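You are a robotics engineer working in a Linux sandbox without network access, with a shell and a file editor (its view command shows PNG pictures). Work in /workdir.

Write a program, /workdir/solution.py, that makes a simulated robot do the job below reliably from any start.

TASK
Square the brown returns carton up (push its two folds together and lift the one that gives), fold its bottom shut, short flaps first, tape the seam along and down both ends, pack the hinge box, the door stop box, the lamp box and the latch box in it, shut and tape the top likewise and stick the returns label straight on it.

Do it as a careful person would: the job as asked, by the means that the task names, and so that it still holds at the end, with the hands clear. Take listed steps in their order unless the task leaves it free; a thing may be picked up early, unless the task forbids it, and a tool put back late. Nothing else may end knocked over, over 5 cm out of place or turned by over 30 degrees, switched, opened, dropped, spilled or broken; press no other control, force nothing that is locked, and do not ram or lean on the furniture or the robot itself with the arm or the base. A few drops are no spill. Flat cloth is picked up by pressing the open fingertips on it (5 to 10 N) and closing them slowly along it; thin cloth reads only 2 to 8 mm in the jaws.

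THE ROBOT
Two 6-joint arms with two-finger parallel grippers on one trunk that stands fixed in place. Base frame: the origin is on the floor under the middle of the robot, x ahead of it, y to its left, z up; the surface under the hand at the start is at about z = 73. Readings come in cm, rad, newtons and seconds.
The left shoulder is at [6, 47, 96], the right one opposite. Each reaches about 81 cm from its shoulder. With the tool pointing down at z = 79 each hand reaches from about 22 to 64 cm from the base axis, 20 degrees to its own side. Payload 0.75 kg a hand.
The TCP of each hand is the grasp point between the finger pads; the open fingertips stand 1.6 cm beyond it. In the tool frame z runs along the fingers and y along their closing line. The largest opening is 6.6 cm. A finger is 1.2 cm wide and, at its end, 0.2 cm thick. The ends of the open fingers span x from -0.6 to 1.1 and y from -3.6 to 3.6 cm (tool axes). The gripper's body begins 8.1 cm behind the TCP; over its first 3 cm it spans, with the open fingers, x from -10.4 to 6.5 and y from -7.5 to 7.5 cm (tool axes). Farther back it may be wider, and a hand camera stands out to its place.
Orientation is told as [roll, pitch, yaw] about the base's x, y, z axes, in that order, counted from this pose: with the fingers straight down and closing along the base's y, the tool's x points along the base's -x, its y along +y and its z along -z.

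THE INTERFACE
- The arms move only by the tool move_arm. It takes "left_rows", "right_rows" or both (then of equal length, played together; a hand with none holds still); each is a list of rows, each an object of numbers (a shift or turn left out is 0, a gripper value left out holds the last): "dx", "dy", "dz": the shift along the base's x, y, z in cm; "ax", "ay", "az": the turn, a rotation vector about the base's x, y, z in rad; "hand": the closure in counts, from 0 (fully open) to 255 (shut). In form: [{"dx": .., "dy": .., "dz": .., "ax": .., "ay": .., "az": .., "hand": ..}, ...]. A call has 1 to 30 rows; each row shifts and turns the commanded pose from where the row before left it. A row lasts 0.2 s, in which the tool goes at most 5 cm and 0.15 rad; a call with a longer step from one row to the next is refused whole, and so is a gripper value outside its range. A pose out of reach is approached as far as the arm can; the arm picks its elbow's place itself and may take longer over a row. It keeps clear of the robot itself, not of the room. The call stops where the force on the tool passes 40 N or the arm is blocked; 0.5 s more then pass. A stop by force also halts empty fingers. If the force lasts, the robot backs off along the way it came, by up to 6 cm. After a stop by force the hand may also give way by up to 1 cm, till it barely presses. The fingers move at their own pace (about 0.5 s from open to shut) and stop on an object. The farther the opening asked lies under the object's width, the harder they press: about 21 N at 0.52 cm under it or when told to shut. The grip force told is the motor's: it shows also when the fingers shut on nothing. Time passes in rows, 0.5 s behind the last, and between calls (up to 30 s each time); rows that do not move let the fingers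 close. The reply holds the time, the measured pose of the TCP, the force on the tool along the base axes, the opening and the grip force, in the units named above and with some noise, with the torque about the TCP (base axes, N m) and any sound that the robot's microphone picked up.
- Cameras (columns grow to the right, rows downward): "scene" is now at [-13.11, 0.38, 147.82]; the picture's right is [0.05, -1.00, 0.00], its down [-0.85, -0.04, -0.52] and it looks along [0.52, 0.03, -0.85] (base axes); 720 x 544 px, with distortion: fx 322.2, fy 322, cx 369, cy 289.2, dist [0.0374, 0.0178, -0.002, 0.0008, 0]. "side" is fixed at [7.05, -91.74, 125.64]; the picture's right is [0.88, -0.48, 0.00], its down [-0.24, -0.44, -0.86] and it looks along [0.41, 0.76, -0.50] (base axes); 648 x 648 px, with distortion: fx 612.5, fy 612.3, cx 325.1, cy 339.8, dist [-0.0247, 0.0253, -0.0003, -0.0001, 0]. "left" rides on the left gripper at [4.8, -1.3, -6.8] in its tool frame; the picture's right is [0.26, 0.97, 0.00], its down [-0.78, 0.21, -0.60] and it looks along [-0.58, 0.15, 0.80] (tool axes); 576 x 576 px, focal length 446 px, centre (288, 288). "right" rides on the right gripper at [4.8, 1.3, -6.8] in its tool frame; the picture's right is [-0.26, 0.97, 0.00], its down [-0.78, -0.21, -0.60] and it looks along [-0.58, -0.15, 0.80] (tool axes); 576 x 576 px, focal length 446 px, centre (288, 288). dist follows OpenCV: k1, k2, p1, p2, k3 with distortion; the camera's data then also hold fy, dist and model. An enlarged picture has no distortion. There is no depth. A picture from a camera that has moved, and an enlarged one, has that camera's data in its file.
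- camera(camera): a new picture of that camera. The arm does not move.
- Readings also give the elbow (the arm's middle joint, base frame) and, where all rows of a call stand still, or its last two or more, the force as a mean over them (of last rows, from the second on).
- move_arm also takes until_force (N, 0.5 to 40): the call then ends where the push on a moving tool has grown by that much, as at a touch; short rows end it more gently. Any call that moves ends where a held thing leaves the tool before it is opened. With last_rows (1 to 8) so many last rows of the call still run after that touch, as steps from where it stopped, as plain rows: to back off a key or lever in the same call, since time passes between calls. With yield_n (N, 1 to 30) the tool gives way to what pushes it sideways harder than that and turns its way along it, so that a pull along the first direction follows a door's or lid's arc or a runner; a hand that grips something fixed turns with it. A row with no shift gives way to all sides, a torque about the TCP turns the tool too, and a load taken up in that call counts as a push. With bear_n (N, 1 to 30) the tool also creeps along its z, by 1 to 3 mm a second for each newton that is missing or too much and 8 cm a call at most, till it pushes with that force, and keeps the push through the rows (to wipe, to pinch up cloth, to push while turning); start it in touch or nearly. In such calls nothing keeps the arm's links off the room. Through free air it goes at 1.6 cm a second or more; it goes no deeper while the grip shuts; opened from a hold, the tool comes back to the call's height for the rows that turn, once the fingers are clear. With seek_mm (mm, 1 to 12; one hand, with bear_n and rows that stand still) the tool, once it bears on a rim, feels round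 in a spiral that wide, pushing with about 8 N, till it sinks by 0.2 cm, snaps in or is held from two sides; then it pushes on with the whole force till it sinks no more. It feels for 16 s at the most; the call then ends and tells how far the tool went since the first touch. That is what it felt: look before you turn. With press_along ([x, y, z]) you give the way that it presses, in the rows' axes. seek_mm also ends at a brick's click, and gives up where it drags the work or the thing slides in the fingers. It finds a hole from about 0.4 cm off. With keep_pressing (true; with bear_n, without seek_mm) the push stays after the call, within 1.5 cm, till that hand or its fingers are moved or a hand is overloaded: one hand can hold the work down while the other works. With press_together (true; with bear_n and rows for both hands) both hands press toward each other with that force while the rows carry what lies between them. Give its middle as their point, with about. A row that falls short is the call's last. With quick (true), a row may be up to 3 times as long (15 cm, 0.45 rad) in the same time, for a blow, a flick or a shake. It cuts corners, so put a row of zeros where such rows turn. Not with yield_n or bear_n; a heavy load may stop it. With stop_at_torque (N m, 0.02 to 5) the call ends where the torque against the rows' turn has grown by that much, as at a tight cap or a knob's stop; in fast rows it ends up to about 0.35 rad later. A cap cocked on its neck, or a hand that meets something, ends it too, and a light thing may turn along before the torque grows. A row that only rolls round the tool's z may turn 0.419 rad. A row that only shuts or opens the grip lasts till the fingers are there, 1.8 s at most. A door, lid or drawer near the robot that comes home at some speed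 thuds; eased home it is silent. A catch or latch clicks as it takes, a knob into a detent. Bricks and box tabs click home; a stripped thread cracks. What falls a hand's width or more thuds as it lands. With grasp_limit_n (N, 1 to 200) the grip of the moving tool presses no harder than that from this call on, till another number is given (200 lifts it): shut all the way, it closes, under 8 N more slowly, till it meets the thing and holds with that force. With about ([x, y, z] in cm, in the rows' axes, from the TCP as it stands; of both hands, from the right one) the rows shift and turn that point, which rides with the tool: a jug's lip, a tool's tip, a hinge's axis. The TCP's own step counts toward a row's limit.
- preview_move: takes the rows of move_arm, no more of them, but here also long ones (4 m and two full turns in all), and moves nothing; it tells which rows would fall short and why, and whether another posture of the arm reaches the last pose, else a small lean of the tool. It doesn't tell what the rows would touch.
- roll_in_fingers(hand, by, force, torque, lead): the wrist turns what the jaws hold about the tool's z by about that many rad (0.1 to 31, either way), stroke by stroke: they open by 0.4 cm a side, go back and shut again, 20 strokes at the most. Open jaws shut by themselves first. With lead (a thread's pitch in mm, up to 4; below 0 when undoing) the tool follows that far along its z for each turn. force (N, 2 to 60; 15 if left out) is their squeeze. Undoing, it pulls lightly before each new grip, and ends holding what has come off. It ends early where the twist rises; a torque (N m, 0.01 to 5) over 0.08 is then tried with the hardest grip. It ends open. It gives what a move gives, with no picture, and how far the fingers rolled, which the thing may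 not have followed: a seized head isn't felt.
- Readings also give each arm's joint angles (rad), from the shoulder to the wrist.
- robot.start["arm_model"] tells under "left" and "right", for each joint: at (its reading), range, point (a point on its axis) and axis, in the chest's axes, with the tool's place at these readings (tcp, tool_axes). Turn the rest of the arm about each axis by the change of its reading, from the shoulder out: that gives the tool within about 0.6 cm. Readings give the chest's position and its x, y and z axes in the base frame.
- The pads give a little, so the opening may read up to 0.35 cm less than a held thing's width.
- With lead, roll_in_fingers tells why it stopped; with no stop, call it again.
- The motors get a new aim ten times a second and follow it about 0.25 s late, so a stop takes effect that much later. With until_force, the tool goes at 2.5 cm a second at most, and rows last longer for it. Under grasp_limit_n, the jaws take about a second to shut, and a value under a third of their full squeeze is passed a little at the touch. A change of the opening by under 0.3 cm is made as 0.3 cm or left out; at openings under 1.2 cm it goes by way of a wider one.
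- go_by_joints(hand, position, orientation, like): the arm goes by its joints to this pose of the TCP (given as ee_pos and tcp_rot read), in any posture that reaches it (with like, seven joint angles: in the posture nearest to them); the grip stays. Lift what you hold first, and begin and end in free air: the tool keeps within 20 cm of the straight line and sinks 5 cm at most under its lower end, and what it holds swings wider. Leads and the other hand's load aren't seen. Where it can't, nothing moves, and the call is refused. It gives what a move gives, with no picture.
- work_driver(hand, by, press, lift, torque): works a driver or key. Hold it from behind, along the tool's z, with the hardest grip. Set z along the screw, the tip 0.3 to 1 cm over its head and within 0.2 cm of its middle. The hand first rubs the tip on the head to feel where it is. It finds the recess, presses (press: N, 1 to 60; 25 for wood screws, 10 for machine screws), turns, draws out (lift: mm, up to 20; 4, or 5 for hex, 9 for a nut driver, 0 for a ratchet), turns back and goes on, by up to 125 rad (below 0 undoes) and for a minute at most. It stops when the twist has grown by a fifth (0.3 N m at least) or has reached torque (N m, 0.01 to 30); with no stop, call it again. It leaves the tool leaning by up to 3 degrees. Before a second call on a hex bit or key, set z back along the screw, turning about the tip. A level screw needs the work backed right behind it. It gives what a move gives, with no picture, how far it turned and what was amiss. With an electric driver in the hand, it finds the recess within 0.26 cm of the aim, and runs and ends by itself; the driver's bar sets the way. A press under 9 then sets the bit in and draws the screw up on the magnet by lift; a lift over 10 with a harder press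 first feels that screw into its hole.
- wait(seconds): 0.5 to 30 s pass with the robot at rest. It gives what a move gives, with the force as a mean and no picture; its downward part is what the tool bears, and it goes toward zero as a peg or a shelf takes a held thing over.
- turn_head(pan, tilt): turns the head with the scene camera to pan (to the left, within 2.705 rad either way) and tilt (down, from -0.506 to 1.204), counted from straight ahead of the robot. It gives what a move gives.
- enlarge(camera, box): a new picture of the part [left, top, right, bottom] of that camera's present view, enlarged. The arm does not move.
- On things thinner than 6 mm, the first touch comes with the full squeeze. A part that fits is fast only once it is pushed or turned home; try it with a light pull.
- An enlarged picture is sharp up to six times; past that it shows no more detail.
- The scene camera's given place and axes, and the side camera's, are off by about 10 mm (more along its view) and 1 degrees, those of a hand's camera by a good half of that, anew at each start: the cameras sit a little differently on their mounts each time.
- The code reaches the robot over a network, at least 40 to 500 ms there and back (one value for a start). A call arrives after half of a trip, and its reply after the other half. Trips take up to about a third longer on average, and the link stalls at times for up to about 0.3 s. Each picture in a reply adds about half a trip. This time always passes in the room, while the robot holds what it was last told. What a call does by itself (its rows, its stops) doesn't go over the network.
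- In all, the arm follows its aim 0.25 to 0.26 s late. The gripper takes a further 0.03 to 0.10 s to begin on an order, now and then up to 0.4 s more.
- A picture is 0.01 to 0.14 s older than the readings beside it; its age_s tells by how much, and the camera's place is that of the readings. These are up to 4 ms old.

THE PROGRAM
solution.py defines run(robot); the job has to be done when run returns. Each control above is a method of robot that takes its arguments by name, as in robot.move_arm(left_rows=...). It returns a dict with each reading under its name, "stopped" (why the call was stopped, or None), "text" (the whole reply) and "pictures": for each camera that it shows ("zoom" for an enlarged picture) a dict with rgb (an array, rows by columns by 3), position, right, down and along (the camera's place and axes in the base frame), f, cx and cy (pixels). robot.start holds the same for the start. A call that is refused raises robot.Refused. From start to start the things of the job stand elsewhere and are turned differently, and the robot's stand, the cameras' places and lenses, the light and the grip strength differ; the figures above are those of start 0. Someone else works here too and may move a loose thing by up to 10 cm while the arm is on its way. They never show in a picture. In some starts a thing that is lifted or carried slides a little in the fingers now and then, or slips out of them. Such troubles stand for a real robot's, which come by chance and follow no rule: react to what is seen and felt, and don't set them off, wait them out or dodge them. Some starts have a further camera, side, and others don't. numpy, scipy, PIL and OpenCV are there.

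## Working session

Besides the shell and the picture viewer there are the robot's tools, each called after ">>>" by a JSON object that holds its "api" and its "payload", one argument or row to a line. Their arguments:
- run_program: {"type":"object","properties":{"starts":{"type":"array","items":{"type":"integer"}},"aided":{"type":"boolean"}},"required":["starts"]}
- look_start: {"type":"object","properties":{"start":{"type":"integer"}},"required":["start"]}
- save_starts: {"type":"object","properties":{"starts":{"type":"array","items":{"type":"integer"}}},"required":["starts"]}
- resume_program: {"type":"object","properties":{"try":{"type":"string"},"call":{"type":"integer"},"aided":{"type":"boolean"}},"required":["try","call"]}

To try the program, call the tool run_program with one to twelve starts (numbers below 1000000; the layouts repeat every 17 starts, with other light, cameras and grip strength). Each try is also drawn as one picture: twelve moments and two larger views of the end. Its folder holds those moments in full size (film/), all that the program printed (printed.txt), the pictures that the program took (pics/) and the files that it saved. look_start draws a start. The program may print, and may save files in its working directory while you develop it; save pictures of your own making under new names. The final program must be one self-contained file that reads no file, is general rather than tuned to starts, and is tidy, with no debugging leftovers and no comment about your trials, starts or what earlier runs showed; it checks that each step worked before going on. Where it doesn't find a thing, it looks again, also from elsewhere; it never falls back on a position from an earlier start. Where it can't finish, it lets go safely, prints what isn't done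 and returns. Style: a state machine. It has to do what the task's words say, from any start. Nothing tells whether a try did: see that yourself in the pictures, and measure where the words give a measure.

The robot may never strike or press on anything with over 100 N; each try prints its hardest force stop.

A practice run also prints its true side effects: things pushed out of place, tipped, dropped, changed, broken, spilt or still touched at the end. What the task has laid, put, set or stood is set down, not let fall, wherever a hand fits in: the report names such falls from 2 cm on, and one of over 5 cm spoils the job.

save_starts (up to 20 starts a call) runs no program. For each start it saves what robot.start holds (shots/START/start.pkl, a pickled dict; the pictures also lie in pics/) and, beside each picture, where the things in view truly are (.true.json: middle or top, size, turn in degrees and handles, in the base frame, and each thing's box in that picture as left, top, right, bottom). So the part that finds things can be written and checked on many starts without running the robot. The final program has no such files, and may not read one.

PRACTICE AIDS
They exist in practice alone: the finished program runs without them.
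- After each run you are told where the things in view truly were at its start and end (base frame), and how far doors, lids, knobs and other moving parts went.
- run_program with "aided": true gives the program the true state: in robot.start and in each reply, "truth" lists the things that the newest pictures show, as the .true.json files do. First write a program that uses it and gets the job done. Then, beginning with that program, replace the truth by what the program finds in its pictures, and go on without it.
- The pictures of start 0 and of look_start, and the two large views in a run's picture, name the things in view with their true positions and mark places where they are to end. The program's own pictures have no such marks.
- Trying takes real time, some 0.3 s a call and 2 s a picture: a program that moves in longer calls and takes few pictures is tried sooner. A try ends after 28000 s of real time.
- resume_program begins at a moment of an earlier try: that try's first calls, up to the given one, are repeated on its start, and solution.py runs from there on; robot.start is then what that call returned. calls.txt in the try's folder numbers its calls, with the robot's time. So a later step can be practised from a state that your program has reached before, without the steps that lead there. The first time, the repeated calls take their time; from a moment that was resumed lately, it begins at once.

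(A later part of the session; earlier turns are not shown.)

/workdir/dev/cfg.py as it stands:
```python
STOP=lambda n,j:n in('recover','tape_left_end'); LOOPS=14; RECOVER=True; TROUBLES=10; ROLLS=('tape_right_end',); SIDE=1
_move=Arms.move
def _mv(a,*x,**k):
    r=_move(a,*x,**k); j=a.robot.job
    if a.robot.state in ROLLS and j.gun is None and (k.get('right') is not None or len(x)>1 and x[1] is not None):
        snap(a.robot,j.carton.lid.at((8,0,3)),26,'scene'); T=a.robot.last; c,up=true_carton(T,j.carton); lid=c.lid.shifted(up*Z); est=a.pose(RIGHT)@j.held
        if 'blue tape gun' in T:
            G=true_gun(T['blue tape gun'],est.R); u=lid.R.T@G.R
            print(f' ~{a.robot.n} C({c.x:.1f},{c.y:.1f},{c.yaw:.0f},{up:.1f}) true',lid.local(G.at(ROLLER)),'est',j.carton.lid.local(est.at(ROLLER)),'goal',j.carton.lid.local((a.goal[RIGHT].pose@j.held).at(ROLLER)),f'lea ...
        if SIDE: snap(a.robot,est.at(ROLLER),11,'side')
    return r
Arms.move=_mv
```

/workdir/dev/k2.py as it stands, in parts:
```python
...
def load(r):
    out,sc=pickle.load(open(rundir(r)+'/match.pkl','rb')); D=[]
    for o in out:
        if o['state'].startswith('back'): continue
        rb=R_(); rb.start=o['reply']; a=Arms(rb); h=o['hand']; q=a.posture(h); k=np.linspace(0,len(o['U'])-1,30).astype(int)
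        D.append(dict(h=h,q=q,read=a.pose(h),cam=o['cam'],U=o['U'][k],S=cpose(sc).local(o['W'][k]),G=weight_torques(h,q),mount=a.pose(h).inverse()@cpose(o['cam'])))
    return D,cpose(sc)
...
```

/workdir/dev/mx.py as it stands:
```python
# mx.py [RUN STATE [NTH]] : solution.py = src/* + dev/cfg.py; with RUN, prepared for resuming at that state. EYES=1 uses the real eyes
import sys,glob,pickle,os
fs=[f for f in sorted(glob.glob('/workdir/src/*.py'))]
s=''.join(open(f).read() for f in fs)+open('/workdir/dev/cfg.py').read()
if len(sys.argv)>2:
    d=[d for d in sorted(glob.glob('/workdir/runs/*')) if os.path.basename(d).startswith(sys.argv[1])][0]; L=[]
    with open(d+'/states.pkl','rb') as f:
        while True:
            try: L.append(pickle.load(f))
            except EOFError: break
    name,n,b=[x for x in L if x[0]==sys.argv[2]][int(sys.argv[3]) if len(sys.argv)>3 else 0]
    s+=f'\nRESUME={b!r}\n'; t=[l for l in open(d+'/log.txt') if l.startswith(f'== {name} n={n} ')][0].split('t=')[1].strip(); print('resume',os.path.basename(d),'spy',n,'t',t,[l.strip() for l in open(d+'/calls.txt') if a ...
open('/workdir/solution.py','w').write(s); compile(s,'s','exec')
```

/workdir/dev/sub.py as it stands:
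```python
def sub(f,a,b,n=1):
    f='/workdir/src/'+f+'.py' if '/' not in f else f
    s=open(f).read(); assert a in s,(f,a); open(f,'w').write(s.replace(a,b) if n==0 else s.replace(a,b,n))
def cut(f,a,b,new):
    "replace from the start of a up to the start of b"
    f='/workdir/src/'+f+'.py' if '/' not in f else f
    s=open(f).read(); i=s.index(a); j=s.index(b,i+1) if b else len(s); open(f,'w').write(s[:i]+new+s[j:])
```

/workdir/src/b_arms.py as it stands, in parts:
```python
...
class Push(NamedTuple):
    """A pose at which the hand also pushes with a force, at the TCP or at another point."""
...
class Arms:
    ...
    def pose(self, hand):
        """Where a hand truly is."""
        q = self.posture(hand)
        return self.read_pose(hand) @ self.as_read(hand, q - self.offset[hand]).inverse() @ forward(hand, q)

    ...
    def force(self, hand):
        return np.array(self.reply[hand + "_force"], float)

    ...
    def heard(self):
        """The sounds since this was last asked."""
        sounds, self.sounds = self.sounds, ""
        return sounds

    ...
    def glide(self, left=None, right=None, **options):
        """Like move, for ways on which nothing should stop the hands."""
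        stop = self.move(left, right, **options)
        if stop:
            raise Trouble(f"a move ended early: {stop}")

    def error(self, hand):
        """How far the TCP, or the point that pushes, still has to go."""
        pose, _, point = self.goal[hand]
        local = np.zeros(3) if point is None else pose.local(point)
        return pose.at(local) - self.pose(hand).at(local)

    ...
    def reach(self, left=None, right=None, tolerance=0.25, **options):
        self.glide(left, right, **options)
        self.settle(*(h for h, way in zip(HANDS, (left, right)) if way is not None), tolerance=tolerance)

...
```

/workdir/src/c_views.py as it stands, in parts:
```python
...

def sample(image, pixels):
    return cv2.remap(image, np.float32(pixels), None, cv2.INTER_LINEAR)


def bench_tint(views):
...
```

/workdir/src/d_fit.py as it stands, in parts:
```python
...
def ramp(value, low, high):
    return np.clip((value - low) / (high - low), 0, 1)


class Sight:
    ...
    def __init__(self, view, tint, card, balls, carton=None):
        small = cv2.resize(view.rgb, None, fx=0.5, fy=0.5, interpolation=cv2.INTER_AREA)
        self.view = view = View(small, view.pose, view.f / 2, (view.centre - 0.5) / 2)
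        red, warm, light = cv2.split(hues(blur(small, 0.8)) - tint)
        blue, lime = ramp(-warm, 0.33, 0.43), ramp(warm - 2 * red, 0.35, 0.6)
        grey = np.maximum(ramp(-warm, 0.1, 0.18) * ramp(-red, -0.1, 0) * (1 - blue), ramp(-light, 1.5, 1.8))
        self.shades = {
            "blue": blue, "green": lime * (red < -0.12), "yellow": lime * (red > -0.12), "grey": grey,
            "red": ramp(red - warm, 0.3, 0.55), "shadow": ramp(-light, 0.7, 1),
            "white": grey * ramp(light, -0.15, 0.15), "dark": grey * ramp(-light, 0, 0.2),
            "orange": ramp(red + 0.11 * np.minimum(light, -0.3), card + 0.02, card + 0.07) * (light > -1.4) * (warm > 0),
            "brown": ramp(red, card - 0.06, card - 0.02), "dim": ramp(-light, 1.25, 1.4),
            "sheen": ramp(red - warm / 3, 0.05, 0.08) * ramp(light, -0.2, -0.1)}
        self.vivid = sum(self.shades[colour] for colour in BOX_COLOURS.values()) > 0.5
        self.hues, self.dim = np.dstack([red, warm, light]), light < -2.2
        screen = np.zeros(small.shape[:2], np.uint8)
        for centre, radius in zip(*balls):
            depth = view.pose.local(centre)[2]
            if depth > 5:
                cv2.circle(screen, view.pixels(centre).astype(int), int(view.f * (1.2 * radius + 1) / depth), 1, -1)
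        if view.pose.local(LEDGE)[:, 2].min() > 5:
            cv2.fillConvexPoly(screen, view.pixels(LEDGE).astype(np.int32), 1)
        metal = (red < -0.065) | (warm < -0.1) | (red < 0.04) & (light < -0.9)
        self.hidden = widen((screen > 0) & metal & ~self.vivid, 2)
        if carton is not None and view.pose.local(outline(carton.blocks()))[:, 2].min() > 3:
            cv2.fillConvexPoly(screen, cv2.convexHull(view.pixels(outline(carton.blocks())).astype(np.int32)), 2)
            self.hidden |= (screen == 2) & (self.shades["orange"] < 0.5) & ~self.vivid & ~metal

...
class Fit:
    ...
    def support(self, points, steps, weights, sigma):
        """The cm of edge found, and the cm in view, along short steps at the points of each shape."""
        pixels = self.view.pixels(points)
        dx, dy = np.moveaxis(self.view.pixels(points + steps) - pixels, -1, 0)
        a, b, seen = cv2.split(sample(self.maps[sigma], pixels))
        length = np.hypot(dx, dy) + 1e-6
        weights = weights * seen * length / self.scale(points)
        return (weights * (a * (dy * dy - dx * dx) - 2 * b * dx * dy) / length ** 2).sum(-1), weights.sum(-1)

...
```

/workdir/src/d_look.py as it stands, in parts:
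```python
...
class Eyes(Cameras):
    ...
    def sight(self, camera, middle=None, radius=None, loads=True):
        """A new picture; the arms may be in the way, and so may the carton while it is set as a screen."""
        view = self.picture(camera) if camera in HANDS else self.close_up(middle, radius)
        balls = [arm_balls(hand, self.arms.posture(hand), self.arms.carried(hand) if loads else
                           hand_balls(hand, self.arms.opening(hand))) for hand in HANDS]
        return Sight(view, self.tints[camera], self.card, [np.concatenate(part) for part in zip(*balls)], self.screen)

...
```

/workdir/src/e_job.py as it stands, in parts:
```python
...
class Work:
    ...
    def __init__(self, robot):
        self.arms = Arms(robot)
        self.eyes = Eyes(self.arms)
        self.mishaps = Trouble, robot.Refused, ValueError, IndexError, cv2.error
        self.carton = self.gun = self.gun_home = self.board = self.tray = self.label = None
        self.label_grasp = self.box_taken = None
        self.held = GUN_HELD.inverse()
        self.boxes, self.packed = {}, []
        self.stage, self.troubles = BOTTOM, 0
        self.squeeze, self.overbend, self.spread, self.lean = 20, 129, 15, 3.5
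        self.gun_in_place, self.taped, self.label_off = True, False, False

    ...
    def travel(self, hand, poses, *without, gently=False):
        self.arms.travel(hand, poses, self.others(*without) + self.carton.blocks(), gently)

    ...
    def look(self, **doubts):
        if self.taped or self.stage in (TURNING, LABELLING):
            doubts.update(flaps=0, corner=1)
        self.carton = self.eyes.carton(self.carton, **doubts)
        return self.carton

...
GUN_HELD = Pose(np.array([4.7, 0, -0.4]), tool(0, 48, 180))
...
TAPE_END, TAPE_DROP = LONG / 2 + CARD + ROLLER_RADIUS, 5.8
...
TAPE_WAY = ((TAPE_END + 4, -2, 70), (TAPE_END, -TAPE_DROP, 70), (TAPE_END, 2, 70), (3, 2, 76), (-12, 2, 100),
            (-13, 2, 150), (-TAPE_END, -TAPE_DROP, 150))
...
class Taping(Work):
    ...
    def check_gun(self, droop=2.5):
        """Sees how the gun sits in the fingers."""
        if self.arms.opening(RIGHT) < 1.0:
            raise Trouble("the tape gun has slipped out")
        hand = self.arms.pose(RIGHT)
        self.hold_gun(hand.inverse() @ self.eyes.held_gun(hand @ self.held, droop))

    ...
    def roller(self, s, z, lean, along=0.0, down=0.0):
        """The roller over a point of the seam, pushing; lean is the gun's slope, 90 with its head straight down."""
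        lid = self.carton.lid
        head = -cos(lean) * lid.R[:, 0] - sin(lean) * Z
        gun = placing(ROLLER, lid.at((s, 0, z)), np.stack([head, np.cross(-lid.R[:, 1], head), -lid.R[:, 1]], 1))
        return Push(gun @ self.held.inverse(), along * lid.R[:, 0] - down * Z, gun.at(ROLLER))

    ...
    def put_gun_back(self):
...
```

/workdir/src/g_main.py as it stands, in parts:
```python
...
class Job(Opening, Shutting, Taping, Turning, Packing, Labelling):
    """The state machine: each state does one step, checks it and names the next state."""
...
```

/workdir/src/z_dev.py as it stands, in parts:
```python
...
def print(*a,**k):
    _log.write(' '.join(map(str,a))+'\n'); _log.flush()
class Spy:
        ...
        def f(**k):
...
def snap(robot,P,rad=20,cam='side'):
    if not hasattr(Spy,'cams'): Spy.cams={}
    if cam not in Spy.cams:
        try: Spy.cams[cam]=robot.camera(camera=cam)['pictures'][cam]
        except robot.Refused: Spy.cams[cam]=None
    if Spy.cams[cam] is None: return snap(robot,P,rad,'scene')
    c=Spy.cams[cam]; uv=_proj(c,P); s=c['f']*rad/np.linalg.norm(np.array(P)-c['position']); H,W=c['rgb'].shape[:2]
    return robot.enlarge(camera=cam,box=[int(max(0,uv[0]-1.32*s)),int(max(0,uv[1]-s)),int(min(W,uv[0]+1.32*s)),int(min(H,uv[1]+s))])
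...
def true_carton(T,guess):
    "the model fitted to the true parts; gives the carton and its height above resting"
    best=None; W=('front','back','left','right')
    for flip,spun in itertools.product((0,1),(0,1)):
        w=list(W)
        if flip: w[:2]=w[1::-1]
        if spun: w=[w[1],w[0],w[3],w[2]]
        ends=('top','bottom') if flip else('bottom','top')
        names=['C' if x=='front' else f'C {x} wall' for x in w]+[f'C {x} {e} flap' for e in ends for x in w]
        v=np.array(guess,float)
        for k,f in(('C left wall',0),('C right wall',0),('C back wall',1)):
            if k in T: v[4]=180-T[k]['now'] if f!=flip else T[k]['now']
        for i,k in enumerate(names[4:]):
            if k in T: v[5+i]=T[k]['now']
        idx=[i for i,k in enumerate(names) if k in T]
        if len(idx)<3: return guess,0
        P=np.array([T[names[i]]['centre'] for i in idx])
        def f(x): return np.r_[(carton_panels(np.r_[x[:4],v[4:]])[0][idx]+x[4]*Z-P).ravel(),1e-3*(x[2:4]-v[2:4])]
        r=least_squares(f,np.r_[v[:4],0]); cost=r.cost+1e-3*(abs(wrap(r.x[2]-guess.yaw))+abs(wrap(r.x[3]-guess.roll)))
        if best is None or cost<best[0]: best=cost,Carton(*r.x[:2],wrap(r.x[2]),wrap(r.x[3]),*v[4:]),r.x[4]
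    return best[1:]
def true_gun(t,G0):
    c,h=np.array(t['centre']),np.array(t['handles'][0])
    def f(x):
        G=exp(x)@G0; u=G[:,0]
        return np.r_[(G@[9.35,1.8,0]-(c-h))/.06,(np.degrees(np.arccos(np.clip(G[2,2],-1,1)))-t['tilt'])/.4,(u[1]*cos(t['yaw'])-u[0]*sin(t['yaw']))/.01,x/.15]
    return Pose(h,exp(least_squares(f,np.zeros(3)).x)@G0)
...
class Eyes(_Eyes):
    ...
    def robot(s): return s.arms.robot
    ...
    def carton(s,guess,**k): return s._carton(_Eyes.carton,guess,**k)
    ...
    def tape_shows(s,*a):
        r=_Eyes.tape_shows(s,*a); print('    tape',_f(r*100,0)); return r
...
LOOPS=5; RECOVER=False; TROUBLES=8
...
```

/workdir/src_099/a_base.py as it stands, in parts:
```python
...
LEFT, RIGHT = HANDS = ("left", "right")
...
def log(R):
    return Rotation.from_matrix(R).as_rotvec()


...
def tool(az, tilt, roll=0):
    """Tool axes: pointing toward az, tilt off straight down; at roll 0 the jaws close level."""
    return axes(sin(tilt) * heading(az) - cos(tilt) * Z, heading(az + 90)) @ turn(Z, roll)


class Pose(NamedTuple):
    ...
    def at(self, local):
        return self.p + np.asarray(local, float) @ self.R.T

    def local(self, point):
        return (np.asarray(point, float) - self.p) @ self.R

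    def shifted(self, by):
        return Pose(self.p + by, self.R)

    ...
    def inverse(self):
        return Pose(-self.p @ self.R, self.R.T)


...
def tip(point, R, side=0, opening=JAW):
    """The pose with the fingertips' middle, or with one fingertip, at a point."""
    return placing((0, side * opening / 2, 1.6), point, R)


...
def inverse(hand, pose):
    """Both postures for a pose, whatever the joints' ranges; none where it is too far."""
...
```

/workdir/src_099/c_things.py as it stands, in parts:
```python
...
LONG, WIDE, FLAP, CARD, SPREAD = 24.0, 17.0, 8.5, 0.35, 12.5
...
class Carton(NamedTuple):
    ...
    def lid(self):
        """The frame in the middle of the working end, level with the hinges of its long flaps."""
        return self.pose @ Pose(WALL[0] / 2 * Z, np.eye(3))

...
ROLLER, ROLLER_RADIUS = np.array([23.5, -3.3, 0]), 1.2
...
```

```bash
cd /workdir; python3 - <<'E'
exec(open('/workdir/dev/sub.py').read())
sub('d_fit','ramp(red, card - 0.06, card - 0.02), "dim": ramp(-light, 1.25, 1.4),\n            "sheen"','ramp(red + 0.05 * np.clip(light + 0.4, 0, 0.5) - min(card, 0.125), -0.06, -0.02),\n            "dim": ramp(-light, 1.25, 1.4), "sheen"')
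sub('d_fit','a, b, seen = cv2.split(sample(self.maps[sigma], pixels))','a, b, seen = np.moveaxis(sample(self.maps[sigma], pixels), -1, 0)')
sub('c_views','''def sample(image, pixels):
''','''def sample(image, pixels):
    if not np.size(pixels):
        return np.zeros(np.shape(pixels)[:-1] + image.shape[2:], np.float32)
''')
sub('e_job','''        self.gun = self.gun_home
''','''        self.gun, self.held = self.gun_home, GUN_HELD.inverse()
''')
E
cat > dev/cfg_probe.py <<'E'
STOP=lambda n,j:n in('recover','tape_left_end'); LOOPS=14; RECOVER=True; TROUBLES=10
def probe(j,tag=''):
    a=j.arms; snap(a.robot,j.carton.lid.at((8,0,3)),26,'scene'); T=a.robot.last; c,up=true_carton(T,j.carton); lid=c.lid.shifted(up*Z); est=a.pose(RIGHT)@j.held
    G=true_gun(T['blue tape gun'],est.R); u=lid.R.T@G.R; w=T.get('C right wall',{}).get('centre',[0]*3)
    print(f' ~{a.robot.n} {tag} C({c.x:.1f},{c.y:.1f},{c.yaw:.0f},{up:.1f},w{w[2]}) true',lid.local(G.at(ROLLER)),'est',j.carton.lid.local(est.at(ROLLER))[::2],'goal',j.carton.lid.local((a.goal[RIGHT].pose@j.held).at(ROLLER))[::2],f'ln {np.degrees(np.arctan2(-u[2,0],-u[0,0])):.0f} ax',(u[::2,2]*57).round(),'F',(a.force(RIGHT)@lid.R).round()[::2],a.heard().replace('heard: ',''))
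E
cp dev/cfg_probe.py dev/cfg.py; cat >> dev/cfg.py <<'E'
def tape_right_end(self):
    arms=self.arms
    self.travel(RIGHT, [self.roller(*stop).pose for stop in TAPE_WAY], gently=True)
    before = self.look(place=1, yaw=3, corner=1, flaps=2)
    for gap, droop in ((3, 8), (1.5, 2.5)):
        self.check_gun(droop)
        arms.reach(right=self.roller(TAPE_END + gap, -3.5, 70))
    probe(self)
    for d,z in [(d,-3.5) for d in(-.4,0,.3,.6,.9)]+[(.9,z) for z in(-4.1,-4.7,-5.3,-5.9,-5.1,-4.3,-3.5,-2.7,-1.9,-1.1,-.3,.5,1.3,2.1)]:
        arms.glide(right=self.roller(TAPE_END-d,z,70,-2.5),step=.6); probe(self)
    arms.robot.camera(camera='right')
    return self.recover
Job.tape_right_end=tape_right_end
E
python3 dev/mx.py 104_start22 tape_right_end
```

```text
resume 104_start22 spy 338 t 529.9 ['338 529.9 s move_arm']
```

>>> {"api": "resume_program", "payload": {
  "try": "104_start22",
  "call": 338,
  "aided": true
}}

```text
start 22: the program ran to its end; ended at 577 s after 48 calls; force stops 0; side effects: returns carton back bottom is still touched; returns carton front bottom is still touched; returns gun is still touched; picture: runs/107_start22/film.png
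truly, at the start (base frame, cm): brown returns carton middle [46.9, -21.0, 73.2], turned -90.0 degrees; hinge box middle [36.1, 9.9, 74.9], turned 12.0 degrees; brown returns carton inside top [42.4, -21.0, 81.8], turned -90.0 degrees; door stop box middle [46.1, 12.0, 75.4], turned 12.0 degrees; lamp box middle [34.5, 17.5, 76.3], turned 12.0 degrees; latch box middle [44.5, 19.8, 75.1], turned 12.0 degrees; returns label middle [59.0, 9.5, 80.5], turned -65.0 degrees; brown returns carton left bottom flap middle [37.9, -17.6, 73.9], turned to 0.0 degrees (shut 90.0, open 0.0); brown returns carton front bottom flap middle [37.5, -21.1, 73.2], turned to 0.0 degrees (shut 90.0, open 0.0); brown returns carton left wall middle [46.9, -17.5, 73.9], turned to 2.0 degrees (shut 90.0, open 0.0); brown returns carton back bottom flap middle [37.6, -38.1, 74.2], turned to 0.0 degrees (shut 90.0, open 0.0); brown returns carton back wall middle [47.0, -38.0, 74.2], turned to 178.0 degrees (shut 90.0, open 0.0); brown returns carton right bottom flap middle [38.0, -41.6, 73.5], turned to -0.0 degrees (shut 90.0, open 0.0); brown returns carton left top flap middle [55.9, -17.5, 73.9], turned to 0.0 degrees (shut 90.0, open 0.0); brown returns carton front top flap middle [56.3, -21.0, 73.2], turned to 0.0 degrees (shut 90.0, open 0.0); spares tray middle [40.4, 14.9, 73.6], turned 12.0 degrees
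truly, at the end (base frame, cm): brown returns carton middle [29.4, -25.7, 86.6], turned -63.0 degrees; hinge box middle [36.1, 9.9, 74.9], turned 12.0 degrees; brown returns carton inside top [37.1, -21.7, 91.1], turned -63.0 degrees; door stop box middle [46.1, 12.0, 75.4], turned 12.0 degrees; lamp box middle [34.5, 17.5, 76.3], turned 12.0 degrees; latch box middle [44.5, 19.8, 75.1], turned 12.0 degrees; returns label middle [59.0, 9.5, 80.5], turned -65.0 degrees; brown returns carton left bottom flap middle [33.5, -14.8, 91.3], turned to 90.0 degrees (shut 90.0, open 0.0); blue tape gun middle [47.1, -41.0, 105.1], turned 117.0 degrees; brown returns carton left wall middle [31.6, -10.9, 86.6], turned to 89.5 degrees (shut 90.0, open 0.0); brown returns carton front bottom flap middle [33.2, -23.7, 91.7], turned to 90.3 degrees (shut 90.0, open 0.0); brown returns carton back bottom flap middle [41.1, -19.8, 91.7], turned to 90.3 degrees (shut 90.0, open 0.0); brown returns carton back wall middle [44.9, -17.9, 86.6], turned to 90.5 degrees (shut 90.0, open 0.0); brown returns carton left top flap middle [31.6, -10.9, 77.6], turned to -1.0 degrees (shut 90.0, open 0.0); brown returns carton right bottom flap middle [40.8, -28.8, 91.3], turned to 90.1 degrees (shut 90.0, open 0.0); brown returns carton front top flap middle [29.5, -25.6, 77.3], turned to 1.1 degrees (shut 90.0, open 0.0)
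truly, parts that move: brown returns carton left bottom flap turns from 90 (shut) to 0 (open) degrees: 0 at the start, 0 to 90 on the way, 90 at the end; brown returns carton front bottom flap turns from 90 (shut) to 0 (open) degrees: 0 at the start, 0 to 90.3 on the way, 90.3 at the end; brown returns carton left wall turns from 90 (shut) to 0 (open) degrees: 2 at the start, 2 to 89.5 on the way, 89.5 at the end; brown returns carton back bottom flap turns from 90 (shut) to 0 (open) degrees: 0 at the start, 0 to 90.3 on the way, 90.3 at the end; brown returns carton back wall turns from 90 (shut) to 0 (open) degrees: 178 at the start, 90.5 to 178 on the way, 90.5 at the end; brown returns carton right bottom flap turns from 90 (shut) to 0 (open) degrees: -0 at the start, -0 to 90.1 on the way, 90.1 at the end; brown returns carton left top flap turns from 90 (shut) to 0 (open) degrees: 0 at the start, -1 to 0 on the way, -1 at the end; brown returns carton front top flap turns from 90 (shut) to 0 (open) degrees: 0 at the start, 0 to 1.4 on the way, 1.1 at the end
```

```bash
cd /workdir; grep -a '^ ~\|^==\|^tape\|FAIL\|Error' runs/107*/log.txt | sed 's/  */ /g' | cut -c1-150
```

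```text
== tape_right_end n=338 t=529.9
 ~347 C(37.1,-21.8,-63,0.1,w0) true [15.3 0.3 -3.6] est [15.1 -3.5] goal [15.1 -3.5] ln 70 ax [-1. 0.] F [ 4. -2.] 
 ~349 C(37.0,-21.7,-63,0.1,w0) true [13.3 0.3 -3.4] est [13.2 -3.3] goal [14. -3.5] ln 68 ax [-0. 0.] F [ 6. -2.] rip
 ~351 C(37.0,-21.6,-63,0.1,w0) true [13.5 0.4 -3.6] est [13.1 -3.4] goal [13.6 -3.5] ln 69 ax [-1. 0.] F [ 7. -3.] 
 ~353 C(36.9,-21.6,-63,0.1,w0) true [13.4 0.5 -3.6] est [13. -3.4] goal [13.3 -3.5] ln 69 ax [-1. 0.] F [ 8. -4.] 
 ~355 C(36.8,-21.5,-63,0.1,w0) true [13.4 0.3 -3.6] est [12.9 -3.3] goal [13. -3.5] ln 69 ax [ 0. -0.] F [ 7. -3.] 
 ~357 C(36.7,-21.4,-63,0.1,w0) true [13.4 0.6 -3.5] est [12.8 -3.3] goal [12.7 -3.5] ln 69 ax [-2. 1.] F [ 8. -2.] 
 ~359 C(36.7,-21.4,-63,0.1,w0) true [13.3 0.5 -4.1] est [12.7 -3.8] goal [12.7 -4.1] ln 69 ax [-2. 1.] F [ 4. -0.] 
 ~361 C(36.8,-21.4,-63,0.2,w87.3) true [13.4 0.3 -4.9] est [12.8 -4.6] goal [12.7 -4.7] ln 69 ax [ 1. -0.] F [4. 0.] 
 ~363 C(36.8,-21.4,-63,0.2,w87.3) true [13.6 0.2 -5.6] est [12.8 -5.2] goal [12.7 -5.3] ln 70 ax [ 1. -0.] F [ 4. -1.] 
 ~365 C(36.7,-21.4,-63,0.2,w87.3) true [13.4 0.3 -6.1] est [12.8 -5.7] goal [12.7 -5.9] ln 69 ax [ 0. -0.] F [ 3. -0.] 
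 ~367 C(36.5,-21.2,-63,0.3,w87.7) true [13.6 0.1 -5.6] est [12.5 -5.1] goal [12.7 -5.1] ln 70 ax [-0. 1.] F [ 3. -8.] 
 ~369 C(36.6,-21.2,-63,0.3,w87.6) true [13.4 0.3 -4.7] est [12.5 -4.3] goal [12.7 -4.3] ln 69 ax [-0. 1.] F [ 3. -9.] 
 ~371 C(36.6,-21.3,-63,0.2,w0) true [13.5 0.2 -4.1] est [12.5 -3.6] goal [12.7 -3.5] ln 70 ax [-0. 1.] F [ 3. -8.] 
 ~373 C(36.6,-21.3,-63,0.2,w0) true [13.4 0.1 -3.3] est [12.5 -2.8] goal [12.7 -2.7] ln 69 ax [0. 1.] F [ 3. -9.] 
 ~375 C(36.6,-21.3,-62,0.2,w0) true [13.4 0.2 -2.4] est [12.4 -2. ] goal [12.7 -1.9] ln 70 ax [-1. 1.] F [ 2. -9.] 
 ~377 C(36.5,-21.2,-62,0.2,w0) true [13.2 0.2 -1.7] est [12.2 -1.2] goal [12.7 -1.1] ln 69 ax [-1. 1.] F [ 3. -10.] 
 ~379 C(36.6,-21.3,-63,0.2,w0) true [13.3 0.3 -0.9] est [12.3 -0.4] goal [12.7 -0.3] ln 70 ax [-0. 1.] F [ 2. -8.] 
 ~381 C(36.6,-21.3,-62,0.2,w0) true [13.3 0.4 -0.1] est [12.2 0.3] goal [12.7 0.5] ln 70 ax [-1. 1.] F [ 3. -8.] 
 ~383 C(36.6,-21.3,-63,0.2,w0) true [13. 0.2 0.9] est [12.2 1.3] goal [12.7 1.3] ln 69 ax [-0. 1.] F [ 3. -8.] 
 ~385 C(37.2,-21.8,-63,0.0,w0) true [11.6 0.1 2.1] est [11.5 2.3] goal [12.7 2.1] ln 68 ax [-0. 0.] F [-1. -9.] 
== recover n=386 t=575.5
```

```bash
cd /workdir; ls runs/107*/pics | tail -4; ls runs/107*/film | tail -4; python3 - <<'E'
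import cv2,glob,numpy as np
d=glob.glob('/workdir/runs/107*')[0]
a=cv2.imread(sorted(glob.glob(d+'/pics/*right.png'))[-1]); f=cv2.imread(d+'/film.png'); print(f.shape)
h=f.shape[0]; b=f[int(h*.58):]; b=cv2.resize(b,None,fx=576/b.shape[0],fy=576/b.shape[0])
cv2.imwrite('/workdir/v/a.png',np.hstack([a,b])[:,:1900])
E
```

```text
435_zoom.json
435_zoom.png
436_right.json
436_right.png
08_572s.png
09_572s.png
10_577s.png
11_577s.png
(1000, 1280, 3)
```

View /workdir/v/a.png

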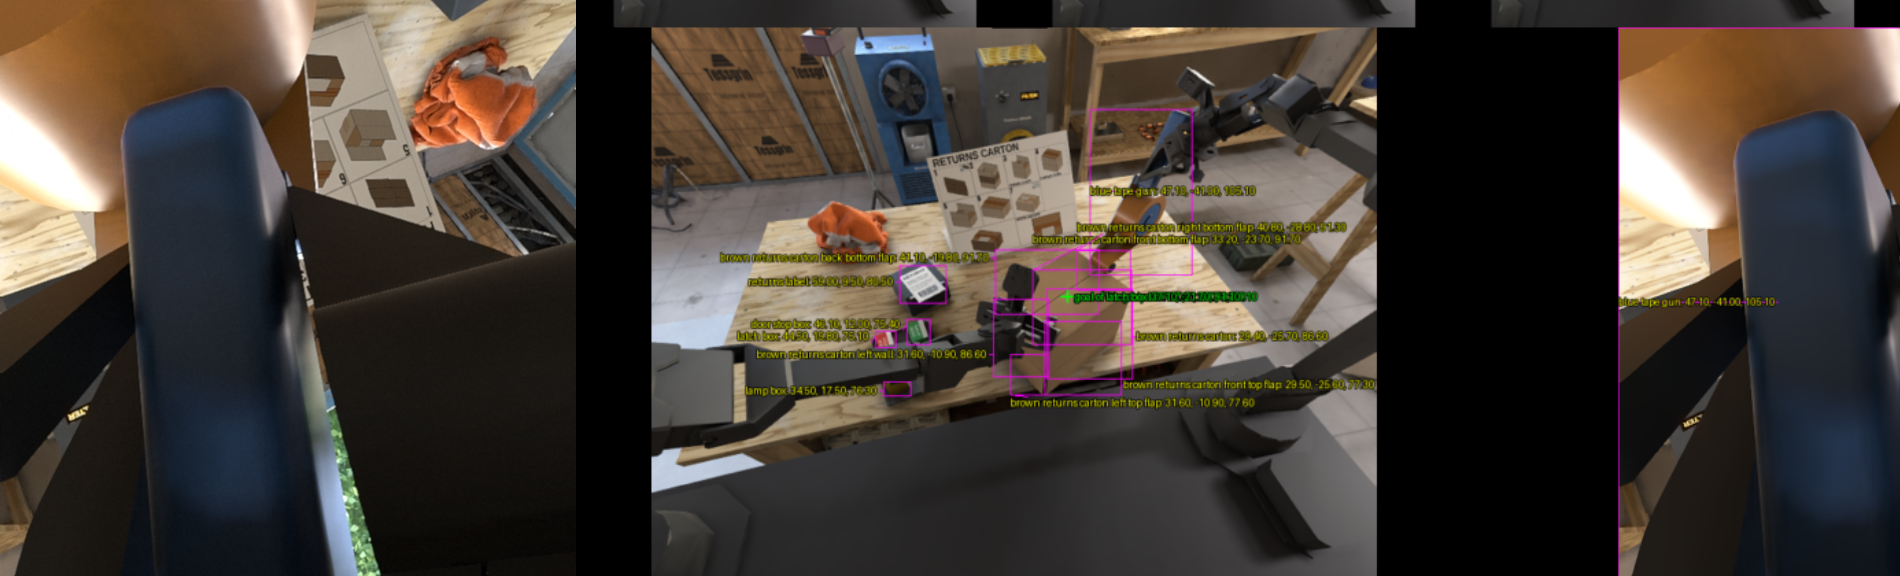

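```bash
cd /workdir; for d in runs/104_*; do python3 - $d <<'E'
import sys,glob,json,re
d=sys.argv[1]; f=glob.glob(d+'/pics/*side.json'); L=open(d+'/log.txt',errors='ignore').read().split('\n')
p=json.load(open(f[0])).get('position') if f else None
ev=[]
for i,l in enumerate(L):
    if l.startswith('== tape_right_end'):
        n=l.split()[2]; k=i+1; s=''
        while not L[k].startswith('=='):
            if 'heard' in L[k]: s+=L[k].split()[1][-2:]+('S' if 'snap' in L[k] else 'r')+' '
            if L[k].startswith('tape_r'): s+='FAIL'
            k+=1
        ev.append(n+':'+s)
    if 'has a gap' in l: ev.append('GAP')
print(d[9:],p,' | '.join(ev))
E
done
```

```text
start12 [4.84, 63.46, 117.63] n=296:07r 09r 15r 16r 18r  | n=371:79r 80r 85r 86r 88r  | n=475:86r 87r 93r 94r 96r  | n=579:89r 90r 97r 98r 00r  | n=1090:98r 00S 07r 08r 10r 
start17 [6.47, -133.48, 114.23] n=238:45r 46r 47r 51r 52r 54r  | n=678:89S 90S 95r 97r 99r 
start19 [42.07, 79.8, 123.23] n=262:71r 72r 73r 78r 80r  | n=659:68S 69S 74r 76r 78r 
start20 [-1.15, -83.62, 124.17] n=333:41r FAIL | n=411:FAIL | n=466:73r 75r 80S 81r 83r  | GAP | n=556:FAIL | n=611:FAIL | n=667:74r 76r 81S 83r 85r  | GAP | n=757:65r 67r 72S 73r 75r  | GAP | n=850:62r 64r 65r 70r 72r  | n=1238:47S 48S 54r 55r 57r 
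start21 [-30.37, 36.27, 120.51] n=471:80r 81r 82r 86r 88r 90r  | n=966:75S 76S 81r 83r 85r 
start22 [-26.65, 34.44, 115.61] n=338:FAIL | n=397:FAIL | n=551:61r 62r 68r 70r 72r  | n=979:88S 89S 90r 96r 98r 
start24 [9.12, -90.22, 124.48] n=293:04r 06r 07r 15r 17r  | GAP | n=408:FAIL | n=466:76r 79r 87r 89r 
start26 [8.82, -122.6, 127.35] 
start27 [-73.45, 80.47, 151.86] n=284:98r 99r 05r 06r 08r  | n=649:59S 60S 65r 66r 68r 
start28 [18.0, -128.6, 138.69] n=230:37r 38r 43r 44r 46r  | GAP | n=318:25r 26r 31r 32r 34r  | n=763:70r 71S 78r 80r 82r 
start30 [28.45, 80.43, 105.33] n=292:00r 03r 10S 11r 13r  | GAP | n=464:73r 75r 83S 86S  | GAP | n=565:FAIL | n=625:36r 39r 45S 46r 48r  | GAP | n=719:29r 31r 32r 40r 42r  | n=1144:54S 55S 61r 62r 64r 
start33 [22.4, 85.31, 113.69] n=357:FAIL | n=425:FAIL
```

```bash
cd /workdir; cat >> dev/cfg_probe.py <<'E'
def begin(self,lean=70):
    arms=self.arms
    self.travel(RIGHT, [self.roller(*stop).pose for stop in TAPE_WAY], gently=True)
    before = self.look(place=1, yaw=3, corner=1, flaps=2)
    for gap, droop in ((3, 8), (1.5, 2.5)):
        self.check_gun(droop)
        arms.reach(right=self.roller(TAPE_END + gap, -3.5, lean))
def finish(self):
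    arms=self.arms; arms.glide(right=[self.roller(TAPE_END+2,3,70),self.roller(TAPE_END+10,10,70)]); print(' ~ away',arms.heard())
    self.put_gun_back(); c=self.look(place=3,yaw=8)
    self.travel(RIGHT, tip(c.lid.at((LONG / 2 + 9, 0, 4)), tool(c.yaw + 180, 25)))
    s=self.eyes.sight(RIGHT); print(' ~ cells',(100*self.eyes.tape_shows(s,c,[(LONG/2+CARD,z) for z in(-1,-3,-5,-7,-9)])).round())
    return self.recover
E
cp dev/cfg_probe.py dev/cfg.py; cat >> dev/cfg.py <<'E'
def tape_right_end(self):
    arms=self.arms; begin(self)
    probe(self)
    for d,z in [(d,-3.5) for d in(-.4,0,.3,.6,.9)]+[(.9,z) for z in(-4.1,-4.7,-5.3,-5.9,-5.1,-4.3,-3.5,-2.7,-1.9,-1.1,-.3,.5)]:
        arms.glide(right=self.roller(TAPE_END-d,z,70,-2.5),step=.6); probe(self)
    return finish(self)
Job.tape_right_end=tape_right_end
E
python3 dev/mx.py 104_start22 tape_right_end
```

```text
resume 104_start22 spy 338 t 529.9 ['338 529.9 s move_arm']
```

>>> {"api": "resume_program", "payload": {
  "try": "104_start22",
  "call": 338,
  "aided": true
}}

```text
start 22: the program ran to its end; ended at 604 s after 57 calls; force stops 0; side effects: returns carton back bottom is still touched; returns carton front bottom is still touched; picture: runs/108_start22/film.png
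truly, at the start (base frame, cm): brown returns carton middle [46.9, -21.0, 73.2], turned -90.0 degrees; hinge box middle [36.1, 9.9, 74.9], turned 12.0 degrees; brown returns carton inside top [42.4, -21.0, 81.8], turned -90.0 degrees; door stop box middle [46.1, 12.0, 75.4], turned 12.0 degrees; lamp box middle [34.5, 17.5, 76.3], turned 12.0 degrees; latch box middle [44.5, 19.8, 75.1], turned 12.0 degrees; returns label middle [59.0, 9.5, 80.5], turned -65.0 degrees; brown returns carton left bottom flap middle [37.9, -17.6, 73.9], turned to 0.0 degrees (shut 90.0, open 0.0); brown returns carton front bottom flap middle [37.5, -21.1, 73.2], turned to 0.0 degrees (shut 90.0, open 0.0); brown returns carton left wall middle [46.9, -17.5, 73.9], turned to 2.0 degrees (shut 90.0, open 0.0); brown returns carton back bottom flap middle [37.6, -38.1, 74.2], turned to 0.0 degrees (shut 90.0, open 0.0); brown returns carton back wall middle [47.0, -38.0, 74.2], turned to 178.0 degrees (shut 90.0, open 0.0); brown returns carton right bottom flap middle [38.0, -41.6, 73.5], turned to -0.0 degrees (shut 90.0, open 0.0); brown returns carton left top flap middle [55.9, -17.5, 73.9], turned to 0.0 degrees (shut 90.0, open 0.0); brown returns carton front top flap middle [56.3, -21.0, 73.2], turned to 0.0 degrees (shut 90.0, open 0.0); spares tray middle [40.4, 14.9, 73.6], turned 12.0 degrees
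truly, at the end (base frame, cm): brown returns carton middle [29.4, -25.7, 86.6], turned -63.0 degrees; hinge box middle [36.1, 9.9, 74.9], turned 12.0 degrees; brown returns carton inside top [37.1, -21.7, 91.1], turned -63.0 degrees; door stop box middle [46.1, 12.0, 75.4], turned 12.0 degrees; lamp box middle [34.5, 17.5, 76.3], turned 12.0 degrees; latch box middle [44.5, 19.8, 75.1], turned 12.0 degrees; returns label middle [59.0, 9.5, 80.5], turned -65.0 degrees; brown returns carton left bottom flap middle [33.5, -14.8, 91.3], turned to 90.0 degrees (shut 90.0, open 0.0); brown returns carton left wall middle [31.6, -10.9, 86.6], turned to 89.5 degrees (shut 90.0, open 0.0); brown returns carton front bottom flap middle [33.2, -23.7, 91.7], turned to 90.3 degrees (shut 90.0, open 0.0); brown returns carton back bottom flap middle [41.1, -19.8, 91.7], turned to 90.3 degrees (shut 90.0, open 0.0); brown returns carton right wall middle [42.7, -32.6, 86.7], turned to 89.5 degrees (shut 90.0, open 0.0); brown returns carton back wall middle [44.9, -17.9, 86.6], turned to 90.5 degrees (shut 90.0, open 0.0); brown returns carton right bottom flap middle [40.8, -28.8, 91.3], turned to 90.2 degrees (shut 90.0, open 0.0); brown returns carton left top flap middle [31.6, -10.9, 77.6], turned to -1.0 degrees (shut 90.0, open 0.0); brown returns carton front top flap middle [29.5, -25.6, 77.3], turned to 1.1 degrees (shut 90.0, open 0.0)
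truly, parts that move: brown returns carton left bottom flap turns from 90 (shut) to 0 (open) degrees: 0 at the start, 0 to 90 on the way, 90 at the end; brown returns carton front bottom flap turns from 90 (shut) to 0 (open) degrees: 0 at the start, 0 to 90.3 on the way, 90.3 at the end; brown returns carton left wall turns from 90 (shut) to 0 (open) degrees: 2 at the start, 2 to 89.5 on the way, 89.5 at the end; brown returns carton back bottom flap turns from 90 (shut) to 0 (open) degrees: 0 at the start, 0 to 90.3 on the way, 90.3 at the end; brown returns carton back wall turns from 90 (shut) to 0 (open) degrees: 178 at the start, 90.5 to 178 on the way, 90.5 at the end; brown returns carton right bottom flap turns from 90 (shut) to 0 (open) degrees: -0 at the start, -0 to 90.2 on the way, 90.2 at the end; brown returns carton left top flap turns from 90 (shut) to 0 (open) degrees: 0 at the start, -1 to 0 on the way, -1 at the end; brown returns carton front top flap turns from 90 (shut) to 0 (open) degrees: 0 at the start, 0 to 1.4 on the way, 1.1 at the end
```

```bash
cd /workdir; grep -a 'rip\|snap\|cells\|FAIL\|Error' runs/108*/log.txt | sed 's/  */ /g' | cut -c1-150; python3 - <<'E'
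import cv2,glob
d=glob.glob('/workdir/runs/108*')[0]
cv2.imwrite('/workdir/v/a.png',cv2.imread(sorted(glob.glob(d+'/pics/*right.png'))[-1]))
E
```

```text
 ~ cells [1. 1. 0. 0. 0.]
```

View /workdir/v/a.png

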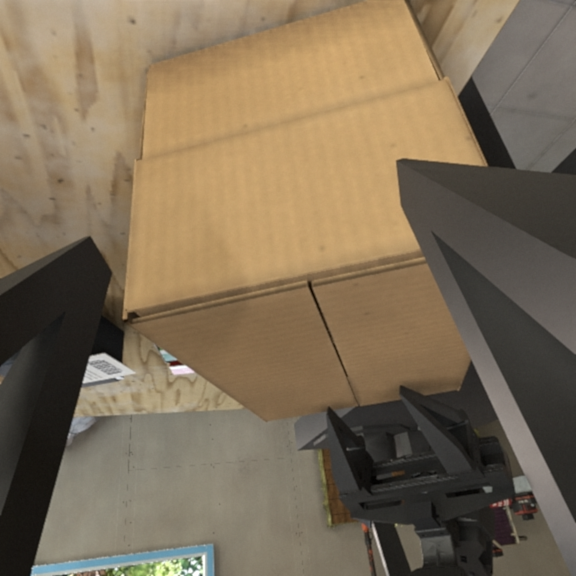

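```bash
cd /workdir; cp dev/cfg_probe.py dev/cfg.py; cat >> dev/cfg.py <<'E'
def tape_right_end(self):
    arms=self.arms; begin(self,58)
    probe(self)
    for d,z in [(d,-3.5) for d in(-.4,0,.3,.6,.9)]+[(.9,z) for z in(-4.1,-4.7,-5.3,-5.9,-5.1,-4.3,-3.5,-2.7,-1.9,-1.1,-.3,.5)]:
        arms.glide(right=self.roller(TAPE_END-d,z,58,-2.5),step=.6); probe(self)
    return finish(self)
Job.tape_right_end=tape_right_end
E
python3 dev/mx.py 104_start22 tape_right_end
```

```text
resume 104_start22 spy 338 t 529.9 ['338 529.9 s move_arm']
```

>>> {"api": "resume_program", "payload": {
  "try": "104_start22",
  "call": 338,
  "aided": true
}}

```text
start 22: the program ran to its end; ended at 606 s after 59 calls; force stops 0; side effects: returns carton back bottom is still touched; returns carton front bottom is still touched; picture: runs/109_start22/film.png
truly, at the start (base frame, cm): brown returns carton middle [46.9, -21.0, 73.2], turned -90.0 degrees; hinge box middle [36.1, 9.9, 74.9], turned 12.0 degrees; brown returns carton inside top [42.4, -21.0, 81.8], turned -90.0 degrees; door stop box middle [46.1, 12.0, 75.4], turned 12.0 degrees; lamp box middle [34.5, 17.5, 76.3], turned 12.0 degrees; latch box middle [44.5, 19.8, 75.1], turned 12.0 degrees; returns label middle [59.0, 9.5, 80.5], turned -65.0 degrees; brown returns carton left bottom flap middle [37.9, -17.6, 73.9], turned to 0.0 degrees (shut 90.0, open 0.0); brown returns carton front bottom flap middle [37.5, -21.1, 73.2], turned to 0.0 degrees (shut 90.0, open 0.0); brown returns carton left wall middle [46.9, -17.5, 73.9], turned to 2.0 degrees (shut 90.0, open 0.0); brown returns carton back bottom flap middle [37.6, -38.1, 74.2], turned to 0.0 degrees (shut 90.0, open 0.0); brown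 returns carton back wall middle [47.0, -38.0, 74.2], turned to 178.0 degrees (shut 90.0, open 0.0); brown returns carton right bottom flap middle [38.0, -41.6, 73.5], turned to -0.0 degrees (shut 90.0, open 0.0); brown returns carton left top flap middle [55.9, -17.5, 73.9], turned to 0.0 degrees (shut 90.0, open 0.0); brown returns carton front top flap middle [56.3, -21.0, 73.2], turned to 0.0 degrees (shut 90.0, open 0.0); spares tray middle [40.4, 14.9, 73.6], turned 12.0 degrees
truly, at the end (base frame, cm): brown returns carton middle [29.4, -25.7, 86.6], turned -63.0 degrees; hinge box middle [36.1, 9.9, 74.9], turned 12.0 degrees; brown returns carton inside top [37.1, -21.7, 91.1], turned -63.0 degrees; door stop box middle [46.1, 12.0, 75.4], turned 12.0 degrees; lamp box middle [34.5, 17.5, 76.3], turned 12.0 degrees; latch box middle [44.5, 19.8, 75.1], turned 12.0 degrees; returns label middle [59.0, 9.5, 80.5], turned -65.0 degrees; brown returns carton left bottom flap middle [33.5, -14.8, 91.3], turned to 90.0 degrees (shut 90.0, open 0.0); brown returns carton left wall middle [31.6, -10.9, 86.6], turned to 89.5 degrees (shut 90.0, open 0.0); brown returns carton front bottom flap middle [33.2, -23.7, 91.7], turned to 90.3 degrees (shut 90.0, open 0.0); brown returns carton back bottom flap middle [41.0, -19.8, 91.7], turned to 90.3 degrees (shut 90.0, open 0.0); brown returns carton right wall middle [42.7, -32.6, 86.7], turned to 89.5 degrees (shut 90.0, open 0.0); brown returns carton back wall middle [44.9, -17.9, 86.6], turned to 90.5 degrees (shut 90.0, open 0.0); brown returns carton right bottom flap middle [40.8, -28.7, 91.3], turned to 90.1 degrees (shut 90.0, open 0.0); brown returns carton left top flap middle [31.5, -10.9, 77.6], turned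 to -1.0 degrees (shut 90.0, open 0.0); brown returns carton front top flap middle [29.5, -25.6, 77.3], turned to 1.2 degrees (shut 90.0, open 0.0)
truly, parts that move: brown returns carton left bottom flap turns from 90 (shut) to 0 (open) degrees: 0 at the start, 0 to 90 on the way, 90 at the end; brown returns carton front bottom flap turns from 90 (shut) to 0 (open) degrees: 0 at the start, 0 to 90.3 on the way, 90.3 at the end; brown returns carton left wall turns from 90 (shut) to 0 (open) degrees: 2 at the start, 2 to 89.5 on the way, 89.5 at the end; brown returns carton back bottom flap turns from 90 (shut) to 0 (open) degrees: 0 at the start, 0 to 90.3 on the way, 90.3 at the end; brown returns carton back wall turns from 90 (shut) to 0 (open) degrees: 178 at the start, 90.5 to 178 on the way, 90.5 at the end; brown returns carton right bottom flap turns from 90 (shut) to 0 (open) degrees: -0 at the start, -0 to 90.1 on the way, 90.1 at the end; brown returns carton left top flap turns from 90 (shut) to 0 (open) degrees: 0 at the start, -1 to 0 on the way, -1 at the end; brown returns carton front top flap turns from 90 (shut) to 0 (open) degrees: 0 at the start, 0 to 1.4 on the way, 1.2 at the end
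```

```bash
cd /workdir; grep -a '^ ~\|FAIL\|Error\|^tape' runs/109*/log.txt | sed 's/  */ /g;s/ C(.*) true//' | cut -c1-150
```

```text
 ~347 [15.1 0.1 -3.4] est [15.1 -3.5] goal [15. -3.5] ln 57 ax [ 0. -0.] F [ 6. -3.] 
 ~349 [13.4 0.1 -3.3] est [13.3 -3.2] goal [13.9 -3.5] ln 56 ax [1. 0.] F [ 7. -3.] 
 ~351 [13.5 0.1 -3.3] est [13.2 -3.3] goal [13.5 -3.5] ln 57 ax [0. 1.] F [ 9. -4.] 
 ~353 [13.4 0.1 -3.3] est [13.1 -3.2] goal [13.2 -3.5] ln 56 ax [-0. 1.] F [ 9. -4.] 
 ~355 [13.5 0.2 -3.5] est [12.9 -3.3] goal [12.9 -3.5] ln 57 ax [-1. 1.] F [ 9. -4.] 
 ~357 [13.3 0.2 -3.3] est [12.8 -3.2] goal [12.6 -3.5] ln 56 ax [-1. 1.] F [10. -4.] 
 ~359 [13.4 0.2 -4.2] est [12.7 -3.9] goal [12.6 -4.1] ln 57 ax [-1. 1.] F [ 4. -1.] 
 ~361 [13.5 0.3 -4.9] est [12.7 -4.5] goal [12.6 -4.7] ln 57 ax [-0. 1.] F [ 4. -1.] 
 ~363 [13.6 0.2 -5.4] est [12.8 -5.1] goal [12.6 -5.3] ln 57 ax [0. 1.] F [ 3. -1.] 
 ~365 [13.7 0.2 -6.2] est [12.8 -5.7] goal [12.6 -5.9] ln 58 ax [-1. 1.] F [ 5. -0.] 
 ~367 [13.5 0.1 -5.3] est [12.6 -5. ] goal [12.6 -5.1] ln 57 ax [-0. 1.] F [ 3. -9.] 
 ~369 [13.4 -0.1 -4.6] est [12.6 -4.3] goal [12.6 -4.3] ln 57 ax [0. 1.] F [ 4. -9.] 
 ~371 [13.5 0.1 -3.9] est [12.5 -3.5] goal [12.6 -3.5] ln 58 ax [-0. 1.] F [ 3. -10.] 
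 ~373 [13.5 -0. -3.2] est [12.5 -2.7] goal [12.6 -2.7] ln 58 ax [0. 1.] F [ 3. -8.] 
 ~375 [13.2 -0.1 -2.1] est [12.4 -1.9] goal [12.6 -1.9] ln 57 ax [0. 1.] F [ 2. -10.] 
 ~377 [13.3 -0.1 -1.5] est [12.3 -1.1] goal [12.6 -1.1] ln 57 ax [1. 1.] F [ 3. -8.] 
 ~379 [13.3 0.1 -0.7] est [12.4 -0.3] goal [12.6 -0.3] ln 57 ax [-0. 1.] F [ 3. -9.] 
 ~381 [13.2 0.2 0.2] est [12.3 0.5] goal [12.6 0.5] ln 57 ax [-0. 1.] F [ 3. -9.] 
 ~ away 
 ~ cells [1. 1. 0. 0. 0.]
```

```bash
cd /workdir; cp dev/cfg_probe.py dev/cfg.py; cat >> dev/cfg.py <<'E'
def tape_right_end(self):
    arms=self.arms; begin(self,70); hold=arms.goal[LEFT]; e=self.carton.e
    print(' ~ left',self.carton.lid.local(arms.pose(LEFT).at(1.6*Z)),hold.force,arms.force(LEFT),arms.error(LEFT))
    for f,z in [(f,-3.5) for f in(1,2,3,4,5,6,7)]+[(7,z) for z in(-4.5,-5.5,-4.3,-3,-2,-1,0)]:
        arms.glide(Push(hold.pose,hold.force+f*e),self.roller(TAPE_END,z,70,-f),step=.6); probe(self,f'f{f} L{arms.error(LEFT)@e:.1f} {arms.force(LEFT)@e:.0f}')
    arms.glide(hold,self.roller(TAPE_END+1,0,70))
    return finish(self)
Job.tape_right_end=tape_right_end
E
python3 dev/mx.py 104_start22 tape_right_end; grep -n "^STIFF\|^SAG\|^FRICTION\|STIFFNESS =" src/*.py | cut -c1-200
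```

```text
resume 104_start22 spy 338 t 529.9 ['338 529.9 s move_arm']
src/a_base.py:128:STIFFNESS = np.array([85, 270, 200, 55, 75, 22.0])
src/a_base.py:129:SAG = np.array([0, 2.7, 1.9, 10, 7.5, 0]) / 1000
src/a_base.py:130:FRICTION = np.array([4.3, 5.5, 8.5, 4, 3.2, 6.5]) / 1000
```

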